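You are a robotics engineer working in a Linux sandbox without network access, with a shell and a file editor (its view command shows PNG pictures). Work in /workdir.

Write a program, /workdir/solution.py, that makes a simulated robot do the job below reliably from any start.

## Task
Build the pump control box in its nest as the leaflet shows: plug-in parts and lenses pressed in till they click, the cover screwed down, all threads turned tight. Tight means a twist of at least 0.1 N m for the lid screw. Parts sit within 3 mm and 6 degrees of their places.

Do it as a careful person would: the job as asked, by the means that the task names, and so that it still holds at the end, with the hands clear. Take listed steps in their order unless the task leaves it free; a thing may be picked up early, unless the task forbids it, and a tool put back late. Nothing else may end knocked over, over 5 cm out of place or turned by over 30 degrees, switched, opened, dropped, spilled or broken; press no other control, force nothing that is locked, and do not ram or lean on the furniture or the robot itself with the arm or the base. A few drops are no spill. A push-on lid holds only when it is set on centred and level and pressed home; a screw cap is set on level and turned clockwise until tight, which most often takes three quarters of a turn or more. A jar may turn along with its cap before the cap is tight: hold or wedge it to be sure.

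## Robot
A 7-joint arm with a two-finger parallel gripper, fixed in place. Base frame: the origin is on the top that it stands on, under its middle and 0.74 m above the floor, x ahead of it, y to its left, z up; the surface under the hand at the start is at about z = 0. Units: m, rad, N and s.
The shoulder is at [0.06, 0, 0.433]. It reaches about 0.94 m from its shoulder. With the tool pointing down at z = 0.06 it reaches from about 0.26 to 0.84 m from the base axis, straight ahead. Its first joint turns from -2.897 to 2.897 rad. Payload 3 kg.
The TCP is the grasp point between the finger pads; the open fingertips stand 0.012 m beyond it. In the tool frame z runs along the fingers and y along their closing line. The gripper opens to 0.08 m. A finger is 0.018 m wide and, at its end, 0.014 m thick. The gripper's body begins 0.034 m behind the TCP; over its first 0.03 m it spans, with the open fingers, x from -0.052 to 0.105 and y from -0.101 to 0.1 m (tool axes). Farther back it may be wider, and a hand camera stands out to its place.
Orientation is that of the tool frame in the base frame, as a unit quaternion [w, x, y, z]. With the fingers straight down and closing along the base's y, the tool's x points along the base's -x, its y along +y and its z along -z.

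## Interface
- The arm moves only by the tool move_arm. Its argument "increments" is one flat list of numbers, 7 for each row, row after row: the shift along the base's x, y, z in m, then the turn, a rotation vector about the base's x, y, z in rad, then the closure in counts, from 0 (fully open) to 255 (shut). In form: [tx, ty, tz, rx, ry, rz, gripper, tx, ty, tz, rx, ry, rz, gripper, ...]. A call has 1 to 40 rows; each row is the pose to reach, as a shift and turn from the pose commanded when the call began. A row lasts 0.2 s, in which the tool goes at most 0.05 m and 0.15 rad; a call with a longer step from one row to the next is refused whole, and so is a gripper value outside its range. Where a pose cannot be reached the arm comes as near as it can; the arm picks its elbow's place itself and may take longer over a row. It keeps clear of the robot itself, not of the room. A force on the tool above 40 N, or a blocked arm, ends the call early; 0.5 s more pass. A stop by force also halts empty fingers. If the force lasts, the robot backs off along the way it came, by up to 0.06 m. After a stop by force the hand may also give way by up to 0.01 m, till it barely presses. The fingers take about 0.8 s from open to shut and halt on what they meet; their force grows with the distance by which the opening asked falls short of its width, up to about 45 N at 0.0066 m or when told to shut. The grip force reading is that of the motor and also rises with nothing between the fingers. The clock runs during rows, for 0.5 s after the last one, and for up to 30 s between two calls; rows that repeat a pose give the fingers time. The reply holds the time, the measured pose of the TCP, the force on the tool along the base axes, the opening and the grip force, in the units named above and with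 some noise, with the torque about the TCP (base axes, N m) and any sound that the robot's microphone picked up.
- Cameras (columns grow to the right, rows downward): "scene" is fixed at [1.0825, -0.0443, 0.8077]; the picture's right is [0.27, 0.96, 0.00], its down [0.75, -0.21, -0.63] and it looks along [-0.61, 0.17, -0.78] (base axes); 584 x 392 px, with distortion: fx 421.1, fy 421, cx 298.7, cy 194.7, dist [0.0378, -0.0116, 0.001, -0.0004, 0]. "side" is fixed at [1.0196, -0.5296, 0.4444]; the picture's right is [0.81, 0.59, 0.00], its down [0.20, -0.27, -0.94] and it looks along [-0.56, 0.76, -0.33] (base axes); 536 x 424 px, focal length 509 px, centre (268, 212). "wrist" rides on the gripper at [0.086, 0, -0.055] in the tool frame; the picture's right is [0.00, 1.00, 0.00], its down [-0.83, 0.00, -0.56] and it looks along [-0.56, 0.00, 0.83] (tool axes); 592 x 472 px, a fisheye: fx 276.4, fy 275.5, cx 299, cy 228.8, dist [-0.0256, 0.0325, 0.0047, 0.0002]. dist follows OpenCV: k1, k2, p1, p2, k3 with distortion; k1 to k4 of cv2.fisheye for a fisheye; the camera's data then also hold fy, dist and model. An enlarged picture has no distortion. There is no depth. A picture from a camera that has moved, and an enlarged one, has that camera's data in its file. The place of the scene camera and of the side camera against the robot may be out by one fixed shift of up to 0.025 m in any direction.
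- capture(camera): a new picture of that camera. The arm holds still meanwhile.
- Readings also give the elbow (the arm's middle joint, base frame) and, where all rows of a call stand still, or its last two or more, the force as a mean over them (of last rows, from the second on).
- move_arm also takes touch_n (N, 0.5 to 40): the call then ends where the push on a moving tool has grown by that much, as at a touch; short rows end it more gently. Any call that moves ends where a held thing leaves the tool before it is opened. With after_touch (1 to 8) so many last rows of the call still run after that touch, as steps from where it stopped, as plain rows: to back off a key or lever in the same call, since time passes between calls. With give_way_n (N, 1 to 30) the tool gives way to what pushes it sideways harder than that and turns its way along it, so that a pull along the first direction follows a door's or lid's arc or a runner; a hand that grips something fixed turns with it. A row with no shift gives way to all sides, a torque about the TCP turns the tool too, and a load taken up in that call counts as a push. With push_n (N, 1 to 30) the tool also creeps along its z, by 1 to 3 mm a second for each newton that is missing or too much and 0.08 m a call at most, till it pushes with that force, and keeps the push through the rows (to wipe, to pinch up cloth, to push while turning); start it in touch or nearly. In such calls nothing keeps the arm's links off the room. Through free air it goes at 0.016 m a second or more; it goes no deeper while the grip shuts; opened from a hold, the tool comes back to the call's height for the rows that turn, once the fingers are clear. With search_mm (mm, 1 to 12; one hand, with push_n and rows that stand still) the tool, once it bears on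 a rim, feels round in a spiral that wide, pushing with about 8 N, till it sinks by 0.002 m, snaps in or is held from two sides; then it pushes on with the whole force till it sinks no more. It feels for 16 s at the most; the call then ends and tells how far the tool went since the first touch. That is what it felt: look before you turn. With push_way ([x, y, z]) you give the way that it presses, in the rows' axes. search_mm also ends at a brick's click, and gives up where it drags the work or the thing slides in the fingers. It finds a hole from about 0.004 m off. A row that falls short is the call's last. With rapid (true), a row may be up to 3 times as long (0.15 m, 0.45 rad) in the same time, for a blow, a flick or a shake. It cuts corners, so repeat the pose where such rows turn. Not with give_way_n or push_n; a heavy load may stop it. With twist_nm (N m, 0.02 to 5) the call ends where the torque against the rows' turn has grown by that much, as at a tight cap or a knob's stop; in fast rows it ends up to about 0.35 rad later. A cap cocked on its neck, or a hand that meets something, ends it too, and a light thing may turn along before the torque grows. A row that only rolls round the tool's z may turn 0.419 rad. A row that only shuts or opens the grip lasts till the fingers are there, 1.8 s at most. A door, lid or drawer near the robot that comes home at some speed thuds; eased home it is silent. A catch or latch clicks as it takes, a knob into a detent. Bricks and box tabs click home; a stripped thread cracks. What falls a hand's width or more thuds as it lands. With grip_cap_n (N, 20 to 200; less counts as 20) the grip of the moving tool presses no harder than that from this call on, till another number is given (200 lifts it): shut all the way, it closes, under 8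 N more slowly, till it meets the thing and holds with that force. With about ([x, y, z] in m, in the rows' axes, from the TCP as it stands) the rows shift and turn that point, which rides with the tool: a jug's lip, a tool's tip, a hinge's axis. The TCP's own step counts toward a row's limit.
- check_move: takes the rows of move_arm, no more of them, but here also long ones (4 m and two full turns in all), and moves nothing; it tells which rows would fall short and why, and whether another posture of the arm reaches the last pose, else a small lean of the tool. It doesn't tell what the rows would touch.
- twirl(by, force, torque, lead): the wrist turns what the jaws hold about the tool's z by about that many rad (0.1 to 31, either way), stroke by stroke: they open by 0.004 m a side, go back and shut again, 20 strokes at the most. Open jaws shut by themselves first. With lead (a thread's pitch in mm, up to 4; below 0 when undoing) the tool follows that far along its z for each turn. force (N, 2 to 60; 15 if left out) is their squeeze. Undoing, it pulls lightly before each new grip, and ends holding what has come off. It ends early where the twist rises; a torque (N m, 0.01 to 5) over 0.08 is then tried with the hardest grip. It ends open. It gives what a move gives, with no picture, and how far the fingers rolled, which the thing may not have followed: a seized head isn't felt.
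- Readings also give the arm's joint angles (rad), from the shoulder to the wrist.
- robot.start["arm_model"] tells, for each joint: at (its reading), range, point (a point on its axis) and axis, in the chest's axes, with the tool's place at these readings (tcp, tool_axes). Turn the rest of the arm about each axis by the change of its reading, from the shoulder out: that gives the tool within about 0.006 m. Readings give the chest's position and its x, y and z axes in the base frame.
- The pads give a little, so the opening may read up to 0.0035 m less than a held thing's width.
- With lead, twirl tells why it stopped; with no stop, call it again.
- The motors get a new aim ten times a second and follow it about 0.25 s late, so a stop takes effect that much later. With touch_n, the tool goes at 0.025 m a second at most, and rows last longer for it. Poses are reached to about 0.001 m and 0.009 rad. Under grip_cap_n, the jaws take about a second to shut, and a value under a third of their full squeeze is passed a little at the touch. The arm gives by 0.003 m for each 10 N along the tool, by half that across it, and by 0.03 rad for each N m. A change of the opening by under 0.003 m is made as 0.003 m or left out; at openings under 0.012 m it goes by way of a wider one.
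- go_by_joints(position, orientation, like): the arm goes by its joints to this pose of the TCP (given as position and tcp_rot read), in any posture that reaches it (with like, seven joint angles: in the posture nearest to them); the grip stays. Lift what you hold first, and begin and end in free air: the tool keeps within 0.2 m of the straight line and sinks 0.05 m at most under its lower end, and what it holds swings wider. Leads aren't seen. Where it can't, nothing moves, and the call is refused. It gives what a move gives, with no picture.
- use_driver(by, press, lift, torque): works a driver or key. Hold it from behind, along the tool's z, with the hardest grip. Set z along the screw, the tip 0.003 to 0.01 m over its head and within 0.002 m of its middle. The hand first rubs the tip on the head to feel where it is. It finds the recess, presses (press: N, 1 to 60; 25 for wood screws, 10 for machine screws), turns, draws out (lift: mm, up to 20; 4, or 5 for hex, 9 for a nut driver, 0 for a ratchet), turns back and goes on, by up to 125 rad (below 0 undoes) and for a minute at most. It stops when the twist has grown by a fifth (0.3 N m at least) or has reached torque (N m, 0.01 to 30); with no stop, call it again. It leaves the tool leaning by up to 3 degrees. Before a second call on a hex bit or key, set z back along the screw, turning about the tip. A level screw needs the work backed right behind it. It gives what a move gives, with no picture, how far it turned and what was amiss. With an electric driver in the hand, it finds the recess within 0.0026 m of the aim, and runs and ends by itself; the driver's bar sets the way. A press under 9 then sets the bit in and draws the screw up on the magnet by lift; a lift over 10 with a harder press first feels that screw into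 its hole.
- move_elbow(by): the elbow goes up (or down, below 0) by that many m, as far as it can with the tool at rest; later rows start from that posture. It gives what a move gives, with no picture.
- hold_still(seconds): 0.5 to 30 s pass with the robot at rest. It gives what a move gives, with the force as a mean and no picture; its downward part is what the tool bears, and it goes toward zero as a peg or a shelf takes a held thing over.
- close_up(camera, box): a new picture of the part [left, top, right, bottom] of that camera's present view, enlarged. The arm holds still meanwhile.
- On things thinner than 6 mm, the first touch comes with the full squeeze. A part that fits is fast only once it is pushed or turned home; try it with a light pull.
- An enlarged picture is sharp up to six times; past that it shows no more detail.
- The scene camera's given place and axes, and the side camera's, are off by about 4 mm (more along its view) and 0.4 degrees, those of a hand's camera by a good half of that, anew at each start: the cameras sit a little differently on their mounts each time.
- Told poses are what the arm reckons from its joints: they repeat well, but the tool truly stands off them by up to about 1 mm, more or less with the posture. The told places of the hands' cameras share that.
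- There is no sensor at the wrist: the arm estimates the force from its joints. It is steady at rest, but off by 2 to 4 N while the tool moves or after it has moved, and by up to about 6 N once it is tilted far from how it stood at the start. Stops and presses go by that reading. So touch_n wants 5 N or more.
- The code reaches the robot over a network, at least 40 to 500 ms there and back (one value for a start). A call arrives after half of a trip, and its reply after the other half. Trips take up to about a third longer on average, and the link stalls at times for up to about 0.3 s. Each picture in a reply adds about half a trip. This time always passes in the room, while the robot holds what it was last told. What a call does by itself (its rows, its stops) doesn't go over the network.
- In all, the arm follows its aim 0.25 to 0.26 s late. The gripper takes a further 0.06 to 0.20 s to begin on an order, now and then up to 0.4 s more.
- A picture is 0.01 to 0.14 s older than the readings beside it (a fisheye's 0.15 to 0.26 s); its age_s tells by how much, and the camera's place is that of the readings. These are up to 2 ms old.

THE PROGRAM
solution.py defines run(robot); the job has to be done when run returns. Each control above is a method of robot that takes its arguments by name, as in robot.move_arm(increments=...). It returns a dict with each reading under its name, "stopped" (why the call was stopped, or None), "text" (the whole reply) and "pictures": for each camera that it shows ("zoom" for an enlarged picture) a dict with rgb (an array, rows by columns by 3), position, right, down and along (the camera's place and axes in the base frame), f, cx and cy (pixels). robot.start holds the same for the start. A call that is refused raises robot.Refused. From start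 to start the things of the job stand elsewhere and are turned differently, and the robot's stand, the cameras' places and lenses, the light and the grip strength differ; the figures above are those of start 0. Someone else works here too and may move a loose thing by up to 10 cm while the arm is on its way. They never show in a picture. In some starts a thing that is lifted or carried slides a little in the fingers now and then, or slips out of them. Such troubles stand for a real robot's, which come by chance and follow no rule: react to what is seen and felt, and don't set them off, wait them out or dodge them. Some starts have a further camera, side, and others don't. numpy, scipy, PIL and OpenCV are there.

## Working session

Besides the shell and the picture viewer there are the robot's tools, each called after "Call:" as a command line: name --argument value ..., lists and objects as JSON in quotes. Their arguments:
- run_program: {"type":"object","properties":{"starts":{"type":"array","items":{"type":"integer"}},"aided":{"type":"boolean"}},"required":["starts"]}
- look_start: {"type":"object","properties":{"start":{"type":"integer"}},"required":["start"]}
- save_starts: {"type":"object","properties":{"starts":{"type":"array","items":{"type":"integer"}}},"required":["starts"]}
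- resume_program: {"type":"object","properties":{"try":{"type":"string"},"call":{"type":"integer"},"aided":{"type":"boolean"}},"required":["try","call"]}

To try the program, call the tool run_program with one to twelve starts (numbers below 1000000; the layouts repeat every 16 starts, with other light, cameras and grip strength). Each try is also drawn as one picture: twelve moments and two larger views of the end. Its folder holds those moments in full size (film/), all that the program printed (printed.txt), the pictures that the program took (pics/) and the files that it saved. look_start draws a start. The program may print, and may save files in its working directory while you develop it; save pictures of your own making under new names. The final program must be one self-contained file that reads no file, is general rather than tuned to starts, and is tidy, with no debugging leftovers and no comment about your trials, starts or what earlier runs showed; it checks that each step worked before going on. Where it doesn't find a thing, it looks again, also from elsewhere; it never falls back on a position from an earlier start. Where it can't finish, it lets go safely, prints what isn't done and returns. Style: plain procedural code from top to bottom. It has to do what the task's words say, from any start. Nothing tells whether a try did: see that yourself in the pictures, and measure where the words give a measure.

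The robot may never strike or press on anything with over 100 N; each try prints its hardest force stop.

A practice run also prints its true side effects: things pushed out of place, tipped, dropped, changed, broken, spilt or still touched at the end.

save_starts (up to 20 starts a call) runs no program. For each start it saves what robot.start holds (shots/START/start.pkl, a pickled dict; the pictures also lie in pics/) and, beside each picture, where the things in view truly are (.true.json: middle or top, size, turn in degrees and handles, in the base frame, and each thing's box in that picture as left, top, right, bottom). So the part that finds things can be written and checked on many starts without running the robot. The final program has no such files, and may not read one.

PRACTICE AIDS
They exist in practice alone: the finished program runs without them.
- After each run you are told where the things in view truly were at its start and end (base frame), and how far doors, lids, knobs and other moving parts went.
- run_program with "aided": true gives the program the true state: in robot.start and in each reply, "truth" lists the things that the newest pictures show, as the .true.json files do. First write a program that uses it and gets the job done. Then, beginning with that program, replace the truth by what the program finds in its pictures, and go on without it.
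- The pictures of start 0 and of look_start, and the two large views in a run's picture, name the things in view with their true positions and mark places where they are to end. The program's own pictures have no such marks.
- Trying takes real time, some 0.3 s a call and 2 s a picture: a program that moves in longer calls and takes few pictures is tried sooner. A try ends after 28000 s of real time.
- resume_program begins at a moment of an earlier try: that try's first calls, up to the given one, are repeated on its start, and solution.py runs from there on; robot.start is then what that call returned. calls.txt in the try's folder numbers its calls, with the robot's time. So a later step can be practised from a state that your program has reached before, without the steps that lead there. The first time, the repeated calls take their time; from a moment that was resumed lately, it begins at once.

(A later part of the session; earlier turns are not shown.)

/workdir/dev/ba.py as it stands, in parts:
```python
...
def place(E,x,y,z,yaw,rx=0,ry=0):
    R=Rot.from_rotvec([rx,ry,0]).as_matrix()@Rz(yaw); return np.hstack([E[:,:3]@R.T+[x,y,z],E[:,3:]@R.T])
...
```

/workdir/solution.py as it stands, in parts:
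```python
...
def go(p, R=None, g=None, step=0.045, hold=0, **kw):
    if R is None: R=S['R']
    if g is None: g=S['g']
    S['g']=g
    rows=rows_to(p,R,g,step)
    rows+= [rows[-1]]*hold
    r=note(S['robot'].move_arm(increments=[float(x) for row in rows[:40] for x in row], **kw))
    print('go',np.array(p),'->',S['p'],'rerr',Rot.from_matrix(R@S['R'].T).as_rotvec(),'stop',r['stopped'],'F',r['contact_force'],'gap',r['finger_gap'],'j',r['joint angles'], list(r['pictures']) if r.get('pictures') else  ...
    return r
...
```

View /workdir/pics/m.png

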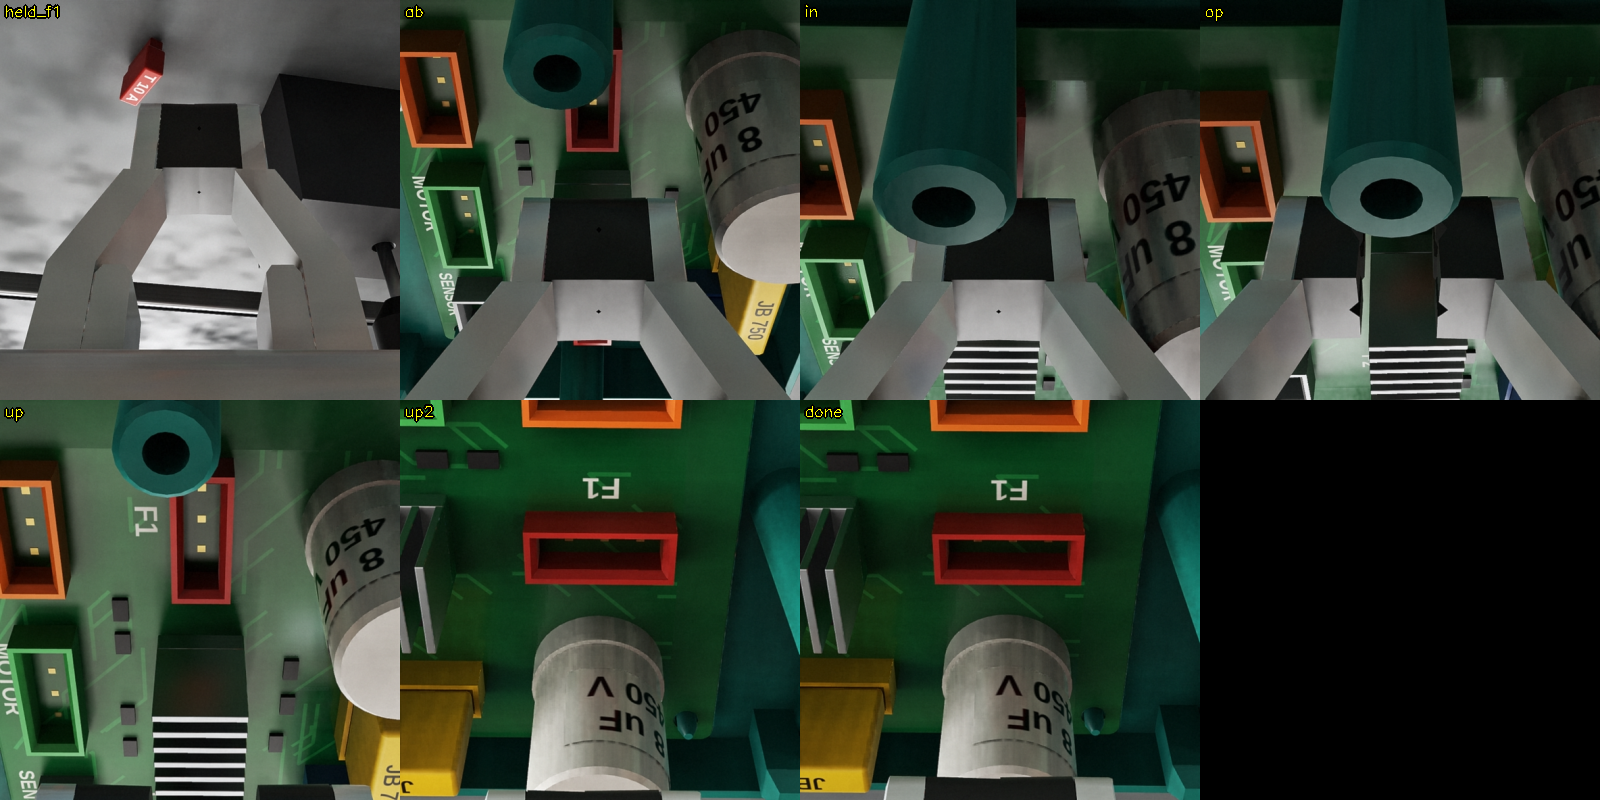

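```bash
mkdir -p /workdir/src; cd /workdir; cat > src/a_core.py <<'E'
"""Builds the pump control box in its nest, in the order of the leaflet.

Lengths are in mm, angles in rad, and a pose is a 4 x 4 matrix in the robot's base frame.
A thing's own frame lies in the middle of its underside, x along its long side.
"""
import itertools
import re
from types import SimpleNamespace

import cv2
import numpy as np
from numpy.linalg import inv, norm
from scipy.optimize import least_squares
from scipy.spatial.transform import Rotation

cell = SimpleNamespace()    # all that is known about the robot and the bench


# ---------------------------------------------------------------- poses

X, Y, Z = np.eye(3)
DOWN = np.diag([-1.0, 1.0, -1.0])


def rot(vector):
    return cv2.Rodrigues(np.asarray(vector, float))[0]


def rotvec(R):
    return Rotation.from_matrix(R).as_rotvec()


def frame(place, R=np.eye(3)):
    T = np.eye(4)
    T[:3, :3], T[:3, 3] = R, place
    return T


def at(x, y, z=0.0, yaw=0.0):
    return frame((x, y, z), rot(yaw * Z))


def shifted(T, shift):
    return frame(T[:3, 3] + shift, T[:3, :3])


def apply(T, points):
    return np.asarray(points, float) @ T[:3, :3].T + T[:3, 3]


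def unit(v):
    return v / (norm(v, axis=-1, keepdims=True) + 1e-12)


def wrap(angle):
    return (angle + np.pi) % (2 * np.pi) - np.pi


def heading(v):
    return np.arctan2(v[1], v[0])


def toward(angle):
    return np.array([np.cos(angle), np.sin(angle), 0.0])


def angle_between(a, b):
    return np.arctan2(norm(np.cross(a, b)), a @ b)


def swing(a, b):
    """The shortest turn from direction a to direction b, as a rotation vector."""
    return unit(np.cross(a, b)) * angle_between(a, b)


def hand(place, yaw, pitch=0.0):
    """A tool pose whose camera looks toward yaw; a positive pitch raises the camera."""
    return frame(place, rot(yaw * Z) @ rot(pitch * Y) @ DOWN)


def bearing(place):
    return heading(place - cell.shoulder)


def wrist_roll(T):
    """The tool's turn against the arm's plane, in the range of the last joint, and its lean."""
    lean = swing(-Z, T[:3, 2])
    yaw = heading(-(rot(-lean) @ T[:3, 0]))
    return wrap(yaw - bearing(T[:3, 3]) - 0.78) + 0.78, lean


def glide(A, B, step, turn_step=0.13):
    """Evenly spaced tool poses from A (left out) to B."""
    (roll_a, lean_a), (roll_b, lean_b) = wrist_roll(A), wrist_roll(B)
    a, b = A[:3, 3], B[:3, 3]
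    turn = roll_b - roll_a + wrap(bearing(b) - bearing(a))
    n = int(np.ceil(max(norm(b - a) / step, np.hypot(turn, norm(lean_b - lean_a)) / turn_step, 1)))
    return [frame(a + t * (b - a), rot(lean_a + t * (lean_b - lean_a))
                  @ rot((bearing(a) + roll_a + t * turn) * Z) @ DOWN)
            for t in np.arange(1, n + 1) / n]
E
cat > src/c_arm.py <<'E'


# ---------------------------------------------------------------- the arm

def note(reply):
    """Keeps the readings of a reply."""
    if "position" in reply:
        w, x, y, z = reply["tcp_rot"]
        cell.tool = frame(1000 * np.array(reply["position"]), Rotation.from_quat([x, y, z, w]).as_matrix())
        cell.gap = 1000 * reply["finger_gap"]
        cell.force = np.array(reply["contact_force"])
        cell.elbow = 1000 * np.array(reply["elbow"])
    cell.heard += str(reply.get("heard", ""))
    return reply


def rows_for(poses):
    closure = float(np.clip(255 * (1 - cell.opening / 80), 0, 255))
    return [float(v) for T in poses for v in
            (*(T[:3, 3] - cell.aim[:3, 3]) / 1000, *rotvec(T[:3, :3] @ cell.aim[:3, :3].T), closure)]


def send(poses, **options):
    """Runs the tool through the poses, 0.2 s each; gives the reason of a stop, or None."""
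    for first in range(0, len(poses), 22):
        part = poses[first:first + 22]
        moved = norm(part[-1][:3, 3] - cell.aim[:3, 3])
        reply = note(cell.robot.move_arm(increments=rows_for(part), **options))
        cell.aim = part[-1]
        miss = cell.tool[:3, 3] - cell.aim[:3, 3]
        twist = rotvec(cell.tool[:3, :3] @ cell.aim[:3, :3].T)
        if reply["stopped"]:
            cell.aim = cell.tool if norm(twist) > 0.015 else shifted(cell.aim, miss)
            return reply["stopped"]
        if moved > 1.5:
            share = 1.0 if norm(miss) > 2 or norm(twist) > 0.03 else 0.4
            turn = rot(share * twist) if moved > 20 else np.eye(3)
            cell.aim = frame(cell.aim[:3, 3] + share * miss, turn @ cell.aim[:3, :3])
    return None


def move(*goals, step=30.0, **options):
    """Moves in straight lines through the goals, step mm in each row."""
    poses, last = [], cell.aim
    for goal in goals:
        poses += glide(last, goal, step)
        last = goal
    return send(poses, **options)


def set_fingers(opening, **options):
    cell.opening = opening
    send([cell.aim], **options)


def raise_elbow():
    """Brings the elbow back over the arm when it has drifted to one side."""
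    side = toward(bearing(cell.tool[:3, 3] - 207 * cell.tool[:3, 2]) + np.pi / 2)
    if abs((cell.elbow - cell.shoulder) @ side) > 60:
        note(cell.robot.move_elbow(by=0.2))
E
cat > src/d_cam.py <<'E'


# ---------------------------------------------------------------- the hand camera

MOUNT = frame((86, 0, -55), np.array([[0, 1, 0], [-0.8269, 0, -0.5624], [-0.5624, 0, 0.8269]]).T)


def nudge(x):
    """A small displacement: three shifts in mm, three turns in degrees."""
    return frame(x[:3], rot(np.radians(x[3:6])))


def view_of(picture):
    u, _, vt = np.linalg.svd(np.array([picture[axis] for axis in ("right", "down", "along")]).T)
    told = frame(1000 * np.array(picture["position"]), u @ vt)
    return SimpleNamespace(rgb=picture["rgb"], told=told, pose=told @ cell.eye, tool=told @ inv(MOUNT),
                           f=np.array([picture["f"], picture.get("fy", picture["f"])]),
                           centre=np.array([picture["cx"], picture["cy"]]),
                           fisheye=picture["dist"] if picture.get("model") == "fisheye" else None,
                           size=np.array(picture["rgb"].shape[1::-1]), gap=cell.gap, soft=None, slopes={})


def project(view, points, pose=None):
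    pose = view.pose if pose is None else pose
    p = (np.asarray(points, float) - pose[:3, 3]) @ pose[:3, :3]
    if view.fisheye is None:
        return p[..., :2] / np.maximum(p[..., 2:], 1.0) * view.f + view.centre
    r = norm(p[..., :2], axis=-1, keepdims=True) + 1e-9
    t = np.arctan2(r, p[..., 2:])
    k = view.fisheye
    return p[..., :2] / r * t * (1 + k[0] * t ** 2 + k[1] * t ** 4 + k[2] * t ** 6 + k[3] * t ** 8) * view.f + view.centre


def capture():
    return view_of(note(cell.robot.capture(camera="wrist"))["pictures"]["wrist"])


def enlarge(place, radius):
    """An enlarged picture of what lies within radius of a place."""
    eye = cell.tool @ MOUNT @ cell.eye
    half = np.clip(cell.lens.f[0] * np.arctan(radius / norm(place - eye[:3, 3])), 36, 200)
    middle = np.clip(project(cell.lens, place, eye), half, cell.lens.size - half)
    box = [int(v) for v in (*(middle - half), *(middle + half))]
    return view_of(note(cell.robot.close_up(camera="wrist", box=box))["pictures"]["zoom"])
E
cat > dev/collect.py <<'E'
import pickle
def keep(name,v):
    cv2.imwrite(name+'.png',v.rgb[:,:,::-1]); pickle.dump(v,open(name+'.pkl','wb'))
_note=note
def note(r):
    for t in r.get('truth') or []: TR[(t['name'],tuple(t['centre']))]=t
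    cell.last=r
    if r.get('stopped'): print('STOP',r['stopped'])
    return _note(r)
TR={}
def run(robot):
    cell.robot,cell.heard,cell.eye,cell.opening=robot,'',np.eye(4),80
    note(robot.start); cell.aim=cell.tool; cell.shoulder=np.array([60.,0,433]); cell.lens=view_of(robot.start['pictures']['wrist'])
    move(frame([*cell.tool[:2,3],380],cell.tool[:3,:3]))
    for k,a in enumerate(np.radians([-25,15,55,95])):
        move(hand(cell.shoulder*[1,1,0]+420*toward(a)+380*Z,a),step=45); raise_elbow(); keep(f'sw{k}',capture())
    g=[t for t in TR.values() if t['name']=='green lamp lens'][0]
    B=at(*(np.array(g['centre'][:2])*1000),0,np.radians(g['yaw']))@at(-175,-35)
    yb=heading(B[:3,0]); parts=[t for t in TR.values() if max(t['size'])<0.06]
    for k,(x,y,rel) in enumerate([(-470,90,1.57),(-240,40,1.57),(-230,-130,2.7),(0,200,0.5),(130,-90,0),(330,-90,0),(280,60,0)]):
        P=apply(B,[x,y,0]); a=bearing(P)+rel; T=P-44*toward(a)+310*Z
        r=norm((T-cell.shoulder)[:2]); T=T+toward(bearing(T))*(np.clip(r,290,740)-r)
        move(hand(T,a),step=45); raise_elbow(); v=capture(); keep(f'st{k}',v); print(k,cell.last['joint angles'],(cell.tool[:3,3]-T).round(1))
        for t in list(parts):
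            c=np.array(t['centre'])*1000; u=project(v,c)
            if norm((c-P)[:2])<150 and 30<u[1]<262:
                keep(f"z{k}_{t['name'].replace(' ','-')}_{c[0]:.0f}",enlarge(c,45)); parts.remove(t)
        if k==3: keep('leaf',enlarge(apply(B,[0,220,130]),330))
        if k in(5,6): keep(f'drv{k}',enlarge(apply(B,[415,20,90]),150))
    for k,rel in enumerate([-1.5,0,1.5,3.0]):
        P=apply(B,[0,0,30]); a=bearing(P)+rel
        move(hand(P+20*toward(a)+[0,0,280 if k==0 else 200],a),step=45); raise_elbow(); keep(f'cal{k}',enlarge(P,130))
    pickle.dump((B,list(TR.values())),open('truth.pkl','wb'))
E
cat src/a_core.py src/c_arm.py src/d_cam.py dev/collect.py > solution.py
```

```text
(no output)
```

Call:
run_program --starts '[0,1,2,3,4,5,6,7]' --aided true

```text
start 0: the program crashed; ended at 17 s after 11 calls; force stops 0; side effects: none; picture: runs/016_start0/film.png
truly, at the start (base frame, m): cable grommet middle [0.391, 0.08, 0.009], turned -12.0 degrees; cable grommet middle [0.252, 0.163, 0.009], turned 11.0 degrees; cable grommet middle [0.177, 0.058, 0.009], turned 27.0 degrees; control board middle [0.207, 0.342, 0.014], turned -4.0 degrees; control box cover middle [-0.039, 0.327, 0.029], turned 10.0 degrees; mains plug middle [0.649, 0.135, 0.013], turned 36.0 degrees; motor plug middle [0.575, 0.079, 0.013], turned 10.0 degrees; sensor plug middle [0.754, 0.242, 0.013], turned 25.0 degrees; fuse carrier middle [0.792, 0.14, 0.012], turned 3.0 degrees; fuse carrier middle [0.86, 0.191, 0.012], turned -24.0 degrees; motor relay middle [0.637, 0.234, 0.018], turned 24.0 degrees; program module middle [0.576, 0.142, 0.016], turned -30.0 degrees; plug-in capacitor middle [0.727, 0.13, 0.022], turned -1.0 degrees; green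 lamp lens middle [0.625, 0.3, 0.014], turned 0.0 degrees; red lamp lens middle [0.67, 0.3, 0.014], turned 0.0 degrees; lid screw middle [0.715, 0.3, 0.016], turned 0.0 degrees
truly, at the end (base frame, m): cable grommet middle [0.391, 0.08, 0.009], turned -12.0 degrees; cable grommet middle [0.252, 0.163, 0.009], turned 11.0 degrees; cable grommet middle [0.177, 0.058, 0.009], turned 27.0 degrees; control board middle [0.207, 0.342, 0.014], turned -4.0 degrees; control box cover middle [-0.039, 0.327, 0.029], turned 10.0 degrees; mains plug middle [0.649, 0.135, 0.013], turned 36.0 degrees; motor plug middle [0.575, 0.079, 0.013], turned 10.0 degrees; sensor plug middle [0.754, 0.242, 0.013], turned 25.0 degrees; fuse carrier middle [0.792, 0.14, 0.012], turned 3.0 degrees; fuse carrier middle [0.86, 0.191, 0.012], turned -24.0 degrees; motor relay middle [0.637, 0.234, 0.018], turned 24.0 degrees; program module middle [0.576, 0.142, 0.016], turned -30.0 degrees; plug-in capacitor middle [0.727, 0.13, 0.022], turned -1.0 degrees; green lamp lens middle [0.625, 0.3, 0.014], turned 0.0 degrees; red lamp lens middle [0.67, 0.3, 0.014], turned 0.0 degrees; lid screw middle [0.715, 0.3, 0.016], turned 0.0 degrees
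Traceback (most recent call last):
  File "solution.py", line 227, in run
    move(hand(T,a),step=45); raise_elbow(); v=capture(); keep(f'st{k}',v); print(k,cell.last['joint angles'],(cell.tool[:3,3]-T).round(1))
                                                                                   ~~~~~~~~~^^^^^^^^^^^^^^^^
KeyError: 'joint angles'

start 1: the program crashed; ended at 12 s after 11 calls; force stops 0; side effects: none; picture: runs/016_start1/film.png
truly, at the start (base frame, m): cable grommet middle [0.322, -0.048, 0.009], turned -58.0 degrees; cable grommet middle [0.276, -0.046, 0.009], turned -36.0 degrees; cable grommet middle [0.291, 0.029, 0.009], turned -1.0 degrees; control board middle [0.383, 0.078, 0.014], turned -39.0 degrees; control box cover middle [0.245, 0.284, 0.029], turned -37.0 degrees; mains plug middle [0.609, -0.278, 0.013], turned -3.0 degrees; motor plug middle [0.448, -0.347, 0.013], turned -40.0 degrees; sensor plug middle [0.597, -0.476, 0.013], turned -50.0 degrees; fuse carrier middle [0.561, -0.494, 0.012], turned -87.0 degrees; fuse carrier middle [0.709, -0.452, 0.012], turned -59.0 degrees; motor relay middle [0.438, -0.283, 0.018], turned -38.0 degrees; program module middle [0.5, -0.336, 0.016], turned -25.0 degrees; plug-in capacitor middle [0.732, -0.244, 0.022], turned -75.0 degrees; green lamp lens middle [0.654, -0.23, 0.014], turned -45.0 degrees; red lamp lens middle [0.686, -0.262, 0.014], turned -45.0 degrees; lid screw middle [0.718, -0.293, 0.016], turned -45.0 degrees
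truly, at the end (base frame, m): cable grommet middle [0.322, -0.048, 0.009], turned -58.0 degrees; cable grommet middle [0.276, -0.046, 0.009], turned -36.0 degrees; cable grommet middle [0.291, 0.029, 0.009], turned -1.0 degrees; control board middle [0.383, 0.078, 0.014], turned -39.0 degrees; control box cover middle [0.245, 0.284, 0.029], turned -37.0 degrees; mains plug middle [0.609, -0.278, 0.013], turned -3.0 degrees; motor plug middle [0.448, -0.347, 0.013], turned -40.0 degrees; sensor plug middle [0.597, -0.476, 0.013], turned -50.0 degrees; fuse carrier middle [0.561, -0.494, 0.012], turned -87.0 degrees; fuse carrier middle [0.709, -0.452, 0.012], turned -59.0 degrees; motor relay middle [0.438, -0.283, 0.018], turned -38.0 degrees; program module middle [0.5, -0.336, 0.016], turned -25.0 degrees; plug-in capacitor middle [0.732, -0.244, 0.022], turned -75.0 degrees; green lamp lens middle [0.654, -0.23, 0.014], turned -45.0 degrees; red lamp lens middle [0.686, -0.262, 0.014], turned -45.0 degrees; lid screw middle [0.718, -0.293, 0.016], turned -45.0 degrees
Traceback (most recent call last):
  File "solution.py", line 227, in run
    move(hand(T,a),step=45); raise_elbow(); v=capture(); keep(f'st{k}',v); print(k,cell.last['joint angles'],(cell.tool[:3,3]-T).round(1))
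                                                                                   ~~~~~~~~~^^^^^^^^^^^^^^^^
KeyError: 'joint angles'

start 2: the program crashed; ended at 17 s after 13 calls; force stops 0; side effects: none; picture: runs/016_start2/film.png
truly, at the start (base frame, m): cable grommet middle [0.401, 0.135, 0.009], turned -35.0 degrees; cable grommet middle [0.255, 0.172, 0.009], turned 11.0 degrees; cable grommet middle [0.191, 0.127, 0.009], turned -12.0 degrees; control board middle [0.232, 0.275, 0.014], turned 0.0 degrees; control box cover middle [0.008, 0.404, 0.029], turned 12.0 degrees; mains plug middle [0.611, 0.164, 0.013], turned -24.0 degrees; motor plug middle [0.668, 0.192, 0.013], turned 26.0 degrees; sensor plug middle [0.628, 0.05, 0.013], turned -16.0 degrees; fuse carrier middle [0.684, 0.123, 0.012], turned 16.0 degrees; fuse carrier middle [0.844, 0.099, 0.012], turned 18.0 degrees; motor relay middle [0.607, 0.252, 0.018], turned -11.0 degrees; program module middle [0.614, 0.124, 0.016], turned 9.0 degrees; plug-in capacitor middle [0.76, 0.23, 0.022], turned -16.0 degrees; green lamp lens middle [0.625, 0.3, 0.014], turned 0.0 degrees; red lamp lens middle [0.67, 0.3, 0.014], turned 0.0 degrees; lid screw middle [0.715, 0.3, 0.016], turned 0.0 degrees
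truly, at the end (base frame, m): cable grommet middle [0.401, 0.135, 0.009], turned -35.0 degrees; cable grommet middle [0.255, 0.172, 0.009], turned 11.0 degrees; cable grommet middle [0.191, 0.127, 0.009], turned -12.0 degrees; control board middle [0.232, 0.275, 0.014], turned 0.0 degrees; control box cover middle [0.008, 0.404, 0.029], turned 12.0 degrees; mains plug middle [0.611, 0.164, 0.013], turned -24.0 degrees; motor plug middle [0.668, 0.192, 0.013], turned 26.0 degrees; sensor plug middle [0.628, 0.05, 0.013], turned -16.0 degrees; fuse carrier middle [0.684, 0.123, 0.012], turned 16.0 degrees; fuse carrier middle [0.844, 0.099, 0.012], turned 18.0 degrees; motor relay middle [0.607, 0.252, 0.018], turned -11.0 degrees; program module middle [0.614, 0.124, 0.016], turned 9.0 degrees; plug-in capacitor middle [0.76, 0.23, 0.022], turned -16.0 degrees; green lamp lens middle [0.625, 0.3, 0.014], turned 0.0 degrees; red lamp lens middle [0.67, 0.3, 0.014], turned 0.0 degrees; lid screw middle [0.715, 0.3, 0.016], turned 0.0 degrees
Traceback (most recent call last):
  File "solution.py", line 227, in run
    move(hand(T,a),step=45); raise_elbow(); v=capture(); keep(f'st{k}',v); print(k,cell.last['joint angles'],(cell.tool[:3,3]-T).round(1))
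                                                                                   ~~~~~~~~~^^^^^^^^^^^^^^^^
KeyError: 'joint angles'

start 3: the program crashed; ended at 17 s after 11 calls; force stops 0; side effects: none; picture: runs/016_start3/film.png
truly, at the start (base frame, m): cable grommet middle [0.331, 0.12, 0.009], turned -1.0 degrees; cable grommet middle [0.262, 0.087, 0.009], turned -30.0 degrees; cable grommet middle [0.222, 0.139, 0.009], turned -12.0 degrees; control board middle [0.212, 0.284, 0.014], turned -11.0 degrees; control box cover middle [-0.023, 0.39, 0.029], turned 24.0 degrees; mains plug middle [0.648, 0.156, 0.013], turned -4.0 degrees; motor plug middle [0.624, 0.107, 0.013], turned -19.0 degrees; sensor plug middle [0.751, 0.213, 0.013], turned 6.0 degrees; fuse carrier middle [0.724, 0.13, 0.012], turned -35.0 degrees; fuse carrier middle [0.851, 0.092, 0.012], turned 39.0 degrees; motor relay middle [0.628, 0.258, 0.018], turned -24.0 degrees; program module middle [0.699, 0.247, 0.016], turned 33.0 degrees; plug-in capacitor middle [0.782, 0.128, 0.022], turned -25.0 degrees; green lamp lens middle [0.625, 0.3, 0.014], turned 0.0 degrees; red lamp lens middle [0.67, 0.3, 0.014], turned 0.0 degrees; lid screw middle [0.715, 0.3, 0.016], turned 0.0 degrees
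truly, at the end (base frame, m): cable grommet middle [0.331, 0.12, 0.009], turned -1.0 degrees; cable grommet middle [0.262, 0.087, 0.009], turned -30.0 degrees; cable grommet middle [0.222, 0.139, 0.009], turned -12.0 degrees; control board middle [0.212, 0.284, 0.014], turned -11.0 degrees; control box cover middle [-0.023, 0.39, 0.029], turned 24.0 degrees; mains plug middle [0.648, 0.156, 0.013], turned -4.0 degrees; motor plug middle [0.624, 0.107, 0.013], turned -19.0 degrees; sensor plug middle [0.751, 0.213, 0.013], turned 6.0 degrees; fuse carrier middle [0.724, 0.13, 0.012], turned -35.0 degrees; fuse carrier middle [0.851, 0.092, 0.012], turned 39.0 degrees; motor relay middle [0.628, 0.258, 0.018], turned -24.0 degrees; program module middle [0.699, 0.247, 0.016], turned 33.0 degrees; plug-in capacitor middle [0.782, 0.128, 0.022], turned -25.0 degrees; green lamp lens middle [0.625, 0.3, 0.014], turned 0.0 degrees; red lamp lens middle [0.67, 0.3, 0.014], turned 0.0 degrees; lid screw middle [0.715, 0.3, 0.016], turned 0.0 degrees
Traceback (most recent call last):
  File "solution.py", line 227, in run
    move(hand(T,a),step=45); raise_elbow(); v=capture(); keep(f'st{k}',v); print(k,cell.last['joint angles'],(cell.tool[:3,3]-T).round(1))
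                                                                                   ~~~~~~~~~^^^^^^^^^^^^^^^^
KeyError: 'joint angles'

start 4: the program crashed; ended at 16 s after 11 calls; force stops 0; side effects: none; picture: runs/016_start4/film.png
truly, at the start (base frame, m): cable grommet middle [0.383, 0.137, 0.009], turned -7.0 degrees; cable grommet middle [0.233, 0.204, 0.009], turned 1.0 degrees; cable grommet middle [0.171, 0.149, 0.009], turned -26.0 degrees; control board middle [0.213, 0.302, 0.014], turned 0.0 degrees; control box cover middle [-0.033, 0.328, 0.029], turned -39.0 degrees; mains plug middle [0.607, 0.259, 0.013], turned 16.0 degrees; motor plug middle [0.573, 0.069, 0.013], turned -8.0 degrees; sensor plug middle [0.752, 0.187, 0.013], turned -44.0 degrees; fuse carrier middle [0.681, 0.197, 0.012], turned -10.0 degrees; fuse carrier middle [0.825, 0.125, 0.012], turned -4.0 degrees; motor relay middle [0.657, 0.346, 0.018], turned -21.0 degrees; program module middle [0.727, 0.328, 0.016], turned -6.0 degrees; plug-in capacitor middle [0.657, 0.119, 0.022], turned -16.0 degrees; green lamp lens middle [0.625, 0.3, 0.014], turned 0.0 degrees; red lamp lens middle [0.67, 0.3, 0.014], turned 0.0 degrees; lid screw middle [0.715, 0.3, 0.016], turned 0.0 degrees
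truly, at the end (base frame, m): cable grommet middle [0.383, 0.137, 0.009], turned -7.0 degrees; cable grommet middle [0.233, 0.204, 0.009], turned 1.0 degrees; cable grommet middle [0.171, 0.149, 0.009], turned -26.0 degrees; control board middle [0.213, 0.302, 0.014], turned 0.0 degrees; control box cover middle [-0.033, 0.328, 0.029], turned -39.0 degrees; mains plug middle [0.607, 0.259, 0.013], turned 16.0 degrees; motor plug middle [0.573, 0.069, 0.013], turned -8.0 degrees; sensor plug middle [0.752, 0.187, 0.013], turned -44.0 degrees; fuse carrier middle [0.681, 0.197, 0.012], turned -10.0 degrees; fuse carrier middle [0.825, 0.125, 0.012], turned -4.0 degrees; motor relay middle [0.657, 0.346, 0.018], turned -21.0 degrees; program module middle [0.727, 0.328, 0.016], turned -6.0 degrees; plug-in capacitor middle [0.657, 0.119, 0.022], turned -16.0 degrees; green lamp lens middle [0.625, 0.3, 0.014], turned 0.0 degrees; red lamp lens middle [0.67, 0.3, 0.014], turned 0.0 degrees; lid screw middle [0.715, 0.3, 0.016], turned 0.0 degrees
Traceback (most recent call last):
  File "solution.py", line 227, in run
    move(hand(T,a),step=45); raise_elbow(); v=capture(); keep(f'st{k}',v); print(k,cell.last['joint angles'],(cell.tool[:3,3]-T).round(1))
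                                                                                   ~~~~~~~~~^^^^^^^^^^^^^^^^
KeyError: 'joint angles'

start 5: the program crashed; ended at 18 s after 12 calls; force stops 0; side effects: none; picture: runs/016_start5/film.png
truly, at the start (base frame, m): cable grommet middle [0.355, 0.112, 0.009], turned -39.0 degrees; cable grommet middle [0.215, 0.258, 0.009], turned 2.0 degrees; cable grommet middle [0.238, 0.21, 0.009], turned 13.0 degrees; control board middle [0.227, 0.343, 0.014], turned 2.0 degrees; control box cover middle [-0.011, 0.399, 0.029], turned -5.0 degrees; mains plug middle [0.666, 0.2, 0.013], turned 28.0 degrees; motor plug middle [0.547, 0.114, 0.013], turned -41.0 degrees; sensor plug middle [0.675, 0.252, 0.013], turned 30.0 degrees; fuse carrier middle [0.788, 0.209, 0.012], turned -33.0 degrees; fuse carrier middle [0.87, 0.163, 0.012], turned 25.0 degrees; motor relay middle [0.61, 0.253, 0.018], turned -20.0 degrees; program module middle [0.725, 0.238, 0.016], turned -18.0 degrees; plug-in capacitor middle [0.628, 0.139, 0.022], turned 24.0 degrees; green lamp lens middle [0.625, 0.3, 0.014], turned 0.0 degrees; red lamp lens middle [0.67, 0.3, 0.014], turned 0.0 degrees; lid screw middle [0.715, 0.3, 0.016], turned 0.0 degrees
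truly, at the end (base frame, m): cable grommet middle [0.355, 0.112, 0.009], turned -39.0 degrees; cable grommet middle [0.215, 0.258, 0.009], turned 2.0 degrees; cable grommet middle [0.238, 0.21, 0.009], turned 13.0 degrees; control board middle [0.227, 0.343, 0.014], turned 2.0 degrees; control box cover middle [-0.011, 0.399, 0.029], turned -5.0 degrees; mains plug middle [0.666, 0.2, 0.013], turned 28.0 degrees; motor plug middle [0.547, 0.114, 0.013], turned -41.0 degrees; sensor plug middle [0.675, 0.252, 0.013], turned 30.0 degrees; fuse carrier middle [0.788, 0.209, 0.012], turned -33.0 degrees; fuse carrier middle [0.87, 0.163, 0.012], turned 25.0 degrees; motor relay middle [0.61, 0.253, 0.018], turned -20.0 degrees; program module middle [0.725, 0.238, 0.016], turned -18.0 degrees; plug-in capacitor middle [0.628, 0.139, 0.022], turned 24.0 degrees; green lamp lens middle [0.625, 0.3, 0.014], turned 0.0 degrees; red lamp lens middle [0.67, 0.3, 0.014], turned 0.0 degrees; lid screw middle [0.715, 0.3, 0.016], turned 0.0 degrees
Traceback (most recent call last):
  File "solution.py", line 227, in run
    move(hand(T,a),step=45); raise_elbow(); v=capture(); keep(f'st{k}',v); print(k,cell.last['joint angles'],(cell.tool[:3,3]-T).round(1))
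                                                                                   ~~~~~~~~~^^^^^^^^^^^^^^^^
KeyError: 'joint angles'

start 6: the program crashed; ended at 16 s after 12 calls; force stops 0; side effects: none; picture: runs/016_start6/film.png
truly, at the start (base frame, m): cable grommet middle [0.336, 0.089, 0.009], turned 22.0 degrees; cable grommet middle [0.247, 0.167, 0.009], turned -6.0 degrees; cable grommet middle [0.17, 0.181, 0.009], turned 17.0 degrees; control board middle [0.209, 0.278, 0.014], turned 8.0 degrees; control box cover middle [-0.031, 0.375, 0.029], turned 18.0 degrees; mains plug middle [0.529, 0.07, 0.013], turned 38.0 degrees; motor plug middle [0.674, 0.083, 0.013], turned 29.0 degrees; sensor plug middle [0.75, 0.098, 0.013], turned 24.0 degrees; fuse carrier middle [0.832, 0.102, 0.012], turned -35.0 degrees; fuse carrier middle [0.827, 0.149, 0.012], turned -15.0 degrees; motor relay middle [0.622, 0.225, 0.018], turned 3.0 degrees; program module middle [0.699, 0.359, 0.016], turned 34.0 degrees; plug-in capacitor middle [0.629, 0.127, 0.022], turned 0.0 degrees; green lamp lens middle [0.625, 0.3, 0.014], turned -3.0 degrees; red lamp lens middle [0.67, 0.3, 0.014], turned 0.0 degrees; lid screw middle [0.715, 0.3, 0.016], turned 0.0 degrees
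truly, at the end (base frame, m): cable grommet middle [0.336, 0.089, 0.009], turned 22.0 degrees; cable grommet middle [0.247, 0.167, 0.009], turned -6.0 degrees; cable grommet middle [0.17, 0.181, 0.009], turned 17.0 degrees; control board middle [0.209, 0.278, 0.014], turned 8.0 degrees; control box cover middle [-0.031, 0.375, 0.029], turned 18.0 degrees; mains plug middle [0.529, 0.07, 0.013], turned 38.0 degrees; motor plug middle [0.674, 0.083, 0.013], turned 29.0 degrees; sensor plug middle [0.75, 0.098, 0.013], turned 24.0 degrees; fuse carrier middle [0.832, 0.102, 0.012], turned -35.0 degrees; fuse carrier middle [0.827, 0.149, 0.012], turned -15.0 degrees; motor relay middle [0.622, 0.225, 0.018], turned 3.0 degrees; program module middle [0.699, 0.359, 0.016], turned 34.0 degrees; plug-in capacitor middle [0.629, 0.127, 0.022], turned 0.0 degrees; green lamp lens middle [0.625, 0.3, 0.014], turned -3.0 degrees; red lamp lens middle [0.67, 0.3, 0.014], turned 0.0 degrees; lid screw middle [0.715, 0.3, 0.016], turned 0.0 degrees
Traceback (most recent call last):
  File "solution.py", line 227, in run
    move(hand(T,a),step=45); raise_elbow(); v=capture(); keep(f'st{k}',v); print(k,cell.last['joint angles'],(cell.tool[:3,3]-T).round(1))
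                                                                                   ~~~~~~~~~^^^^^^^^^^^^^^^^
KeyError: 'joint angles'

start 7: the program crashed; ended at 17 s after 12 calls; force stops 0; side effects: none; picture: runs/016_start7/film.png
truly, at the start (base frame, m): cable grommet middle [0.335, 0.146, 0.009], turned -10.0 degrees; cable grommet middle [0.318, 0.102, 0.009], turned 12.0 degrees; cable grommet middle [0.228, 0.086, 0.009], turned 21.0 degrees; control board middle [0.214, 0.299, 0.014], turned 2.0 degrees; control box cover middle [-0.01, 0.375, 0.029], turned -21.0 degrees; mains plug middle [0.604, 0.132, 0.013], turned 14.0 degrees; motor plug middle [0.673, 0.167, 0.013], turned -10.0 degrees; sensor plug middle [0.751, 0.143, 0.013], turned -2.0 degrees; fuse carrier middle [0.824, 0.158, 0.012], turned -21.0 degrees; fuse carrier middle [0.74, 0.173, 0.012], turned 11.0 degrees; motor relay middle [0.544, 0.112, 0.018], turned 24.0 degrees; program module middle [0.684, 0.24, 0.016], turned -19.0 degrees; plug-in capacitor middle [0.781, 0.247, 0.022], turned -32.0 degrees; green lamp lens middle [0.625, 0.3, 0.014], turned 0.0 degrees; red lamp lens middle [0.67, 0.3, 0.014], turned 0.0 degrees; lid screw middle [0.715, 0.3, 0.016], turned 0.0 degrees
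truly, at the end (base frame, m): cable grommet middle [0.335, 0.146, 0.009], turned -10.0 degrees; cable grommet middle [0.318, 0.102, 0.009], turned 12.0 degrees; cable grommet middle [0.228, 0.086, 0.009], turned 21.0 degrees; control board middle [0.214, 0.299, 0.014], turned 2.0 degrees; control box cover middle [-0.01, 0.375, 0.029], turned -21.0 degrees; mains plug middle [0.604, 0.132, 0.013], turned 14.0 degrees; motor plug middle [0.673, 0.167, 0.013], turned -10.0 degrees; sensor plug middle [0.751, 0.143, 0.013], turned -2.0 degrees; fuse carrier middle [0.824, 0.158, 0.012], turned -21.0 degrees; fuse carrier middle [0.74, 0.173, 0.012], turned 11.0 degrees; motor relay middle [0.544, 0.112, 0.018], turned 24.0 degrees; program module middle [0.684, 0.24, 0.016], turned -19.0 degrees; plug-in capacitor middle [0.781, 0.247, 0.022], turned -32.0 degrees; green lamp lens middle [0.625, 0.3, 0.014], turned 0.0 degrees; red lamp lens middle [0.67, 0.3, 0.014], turned 0.0 degrees; lid screw middle [0.715, 0.3, 0.016], turned 0.0 degrees
Traceback (most recent call last):
  File "solution.py", line 227, in run
    move(hand(T,a),step=45); raise_elbow(); v=capture(); keep(f'st{k}',v); print(k,cell.last['joint angles'],(cell.tool[:3,3]-T).round(1))
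                                                                                   ~~~~~~~~~^^^^^^^^^^^^^^^^
KeyError: 'joint angles'
```

```bash
cd /workdir; ls runs/016_start0
```

```text
calls.txt
film
film.png
pics
printed.txt
solution.py
st0.pkl
st0.png
sw0.pkl
sw0.png
sw1.pkl
sw1.png
sw2.pkl
sw2.png
sw3.pkl
sw3.png
```

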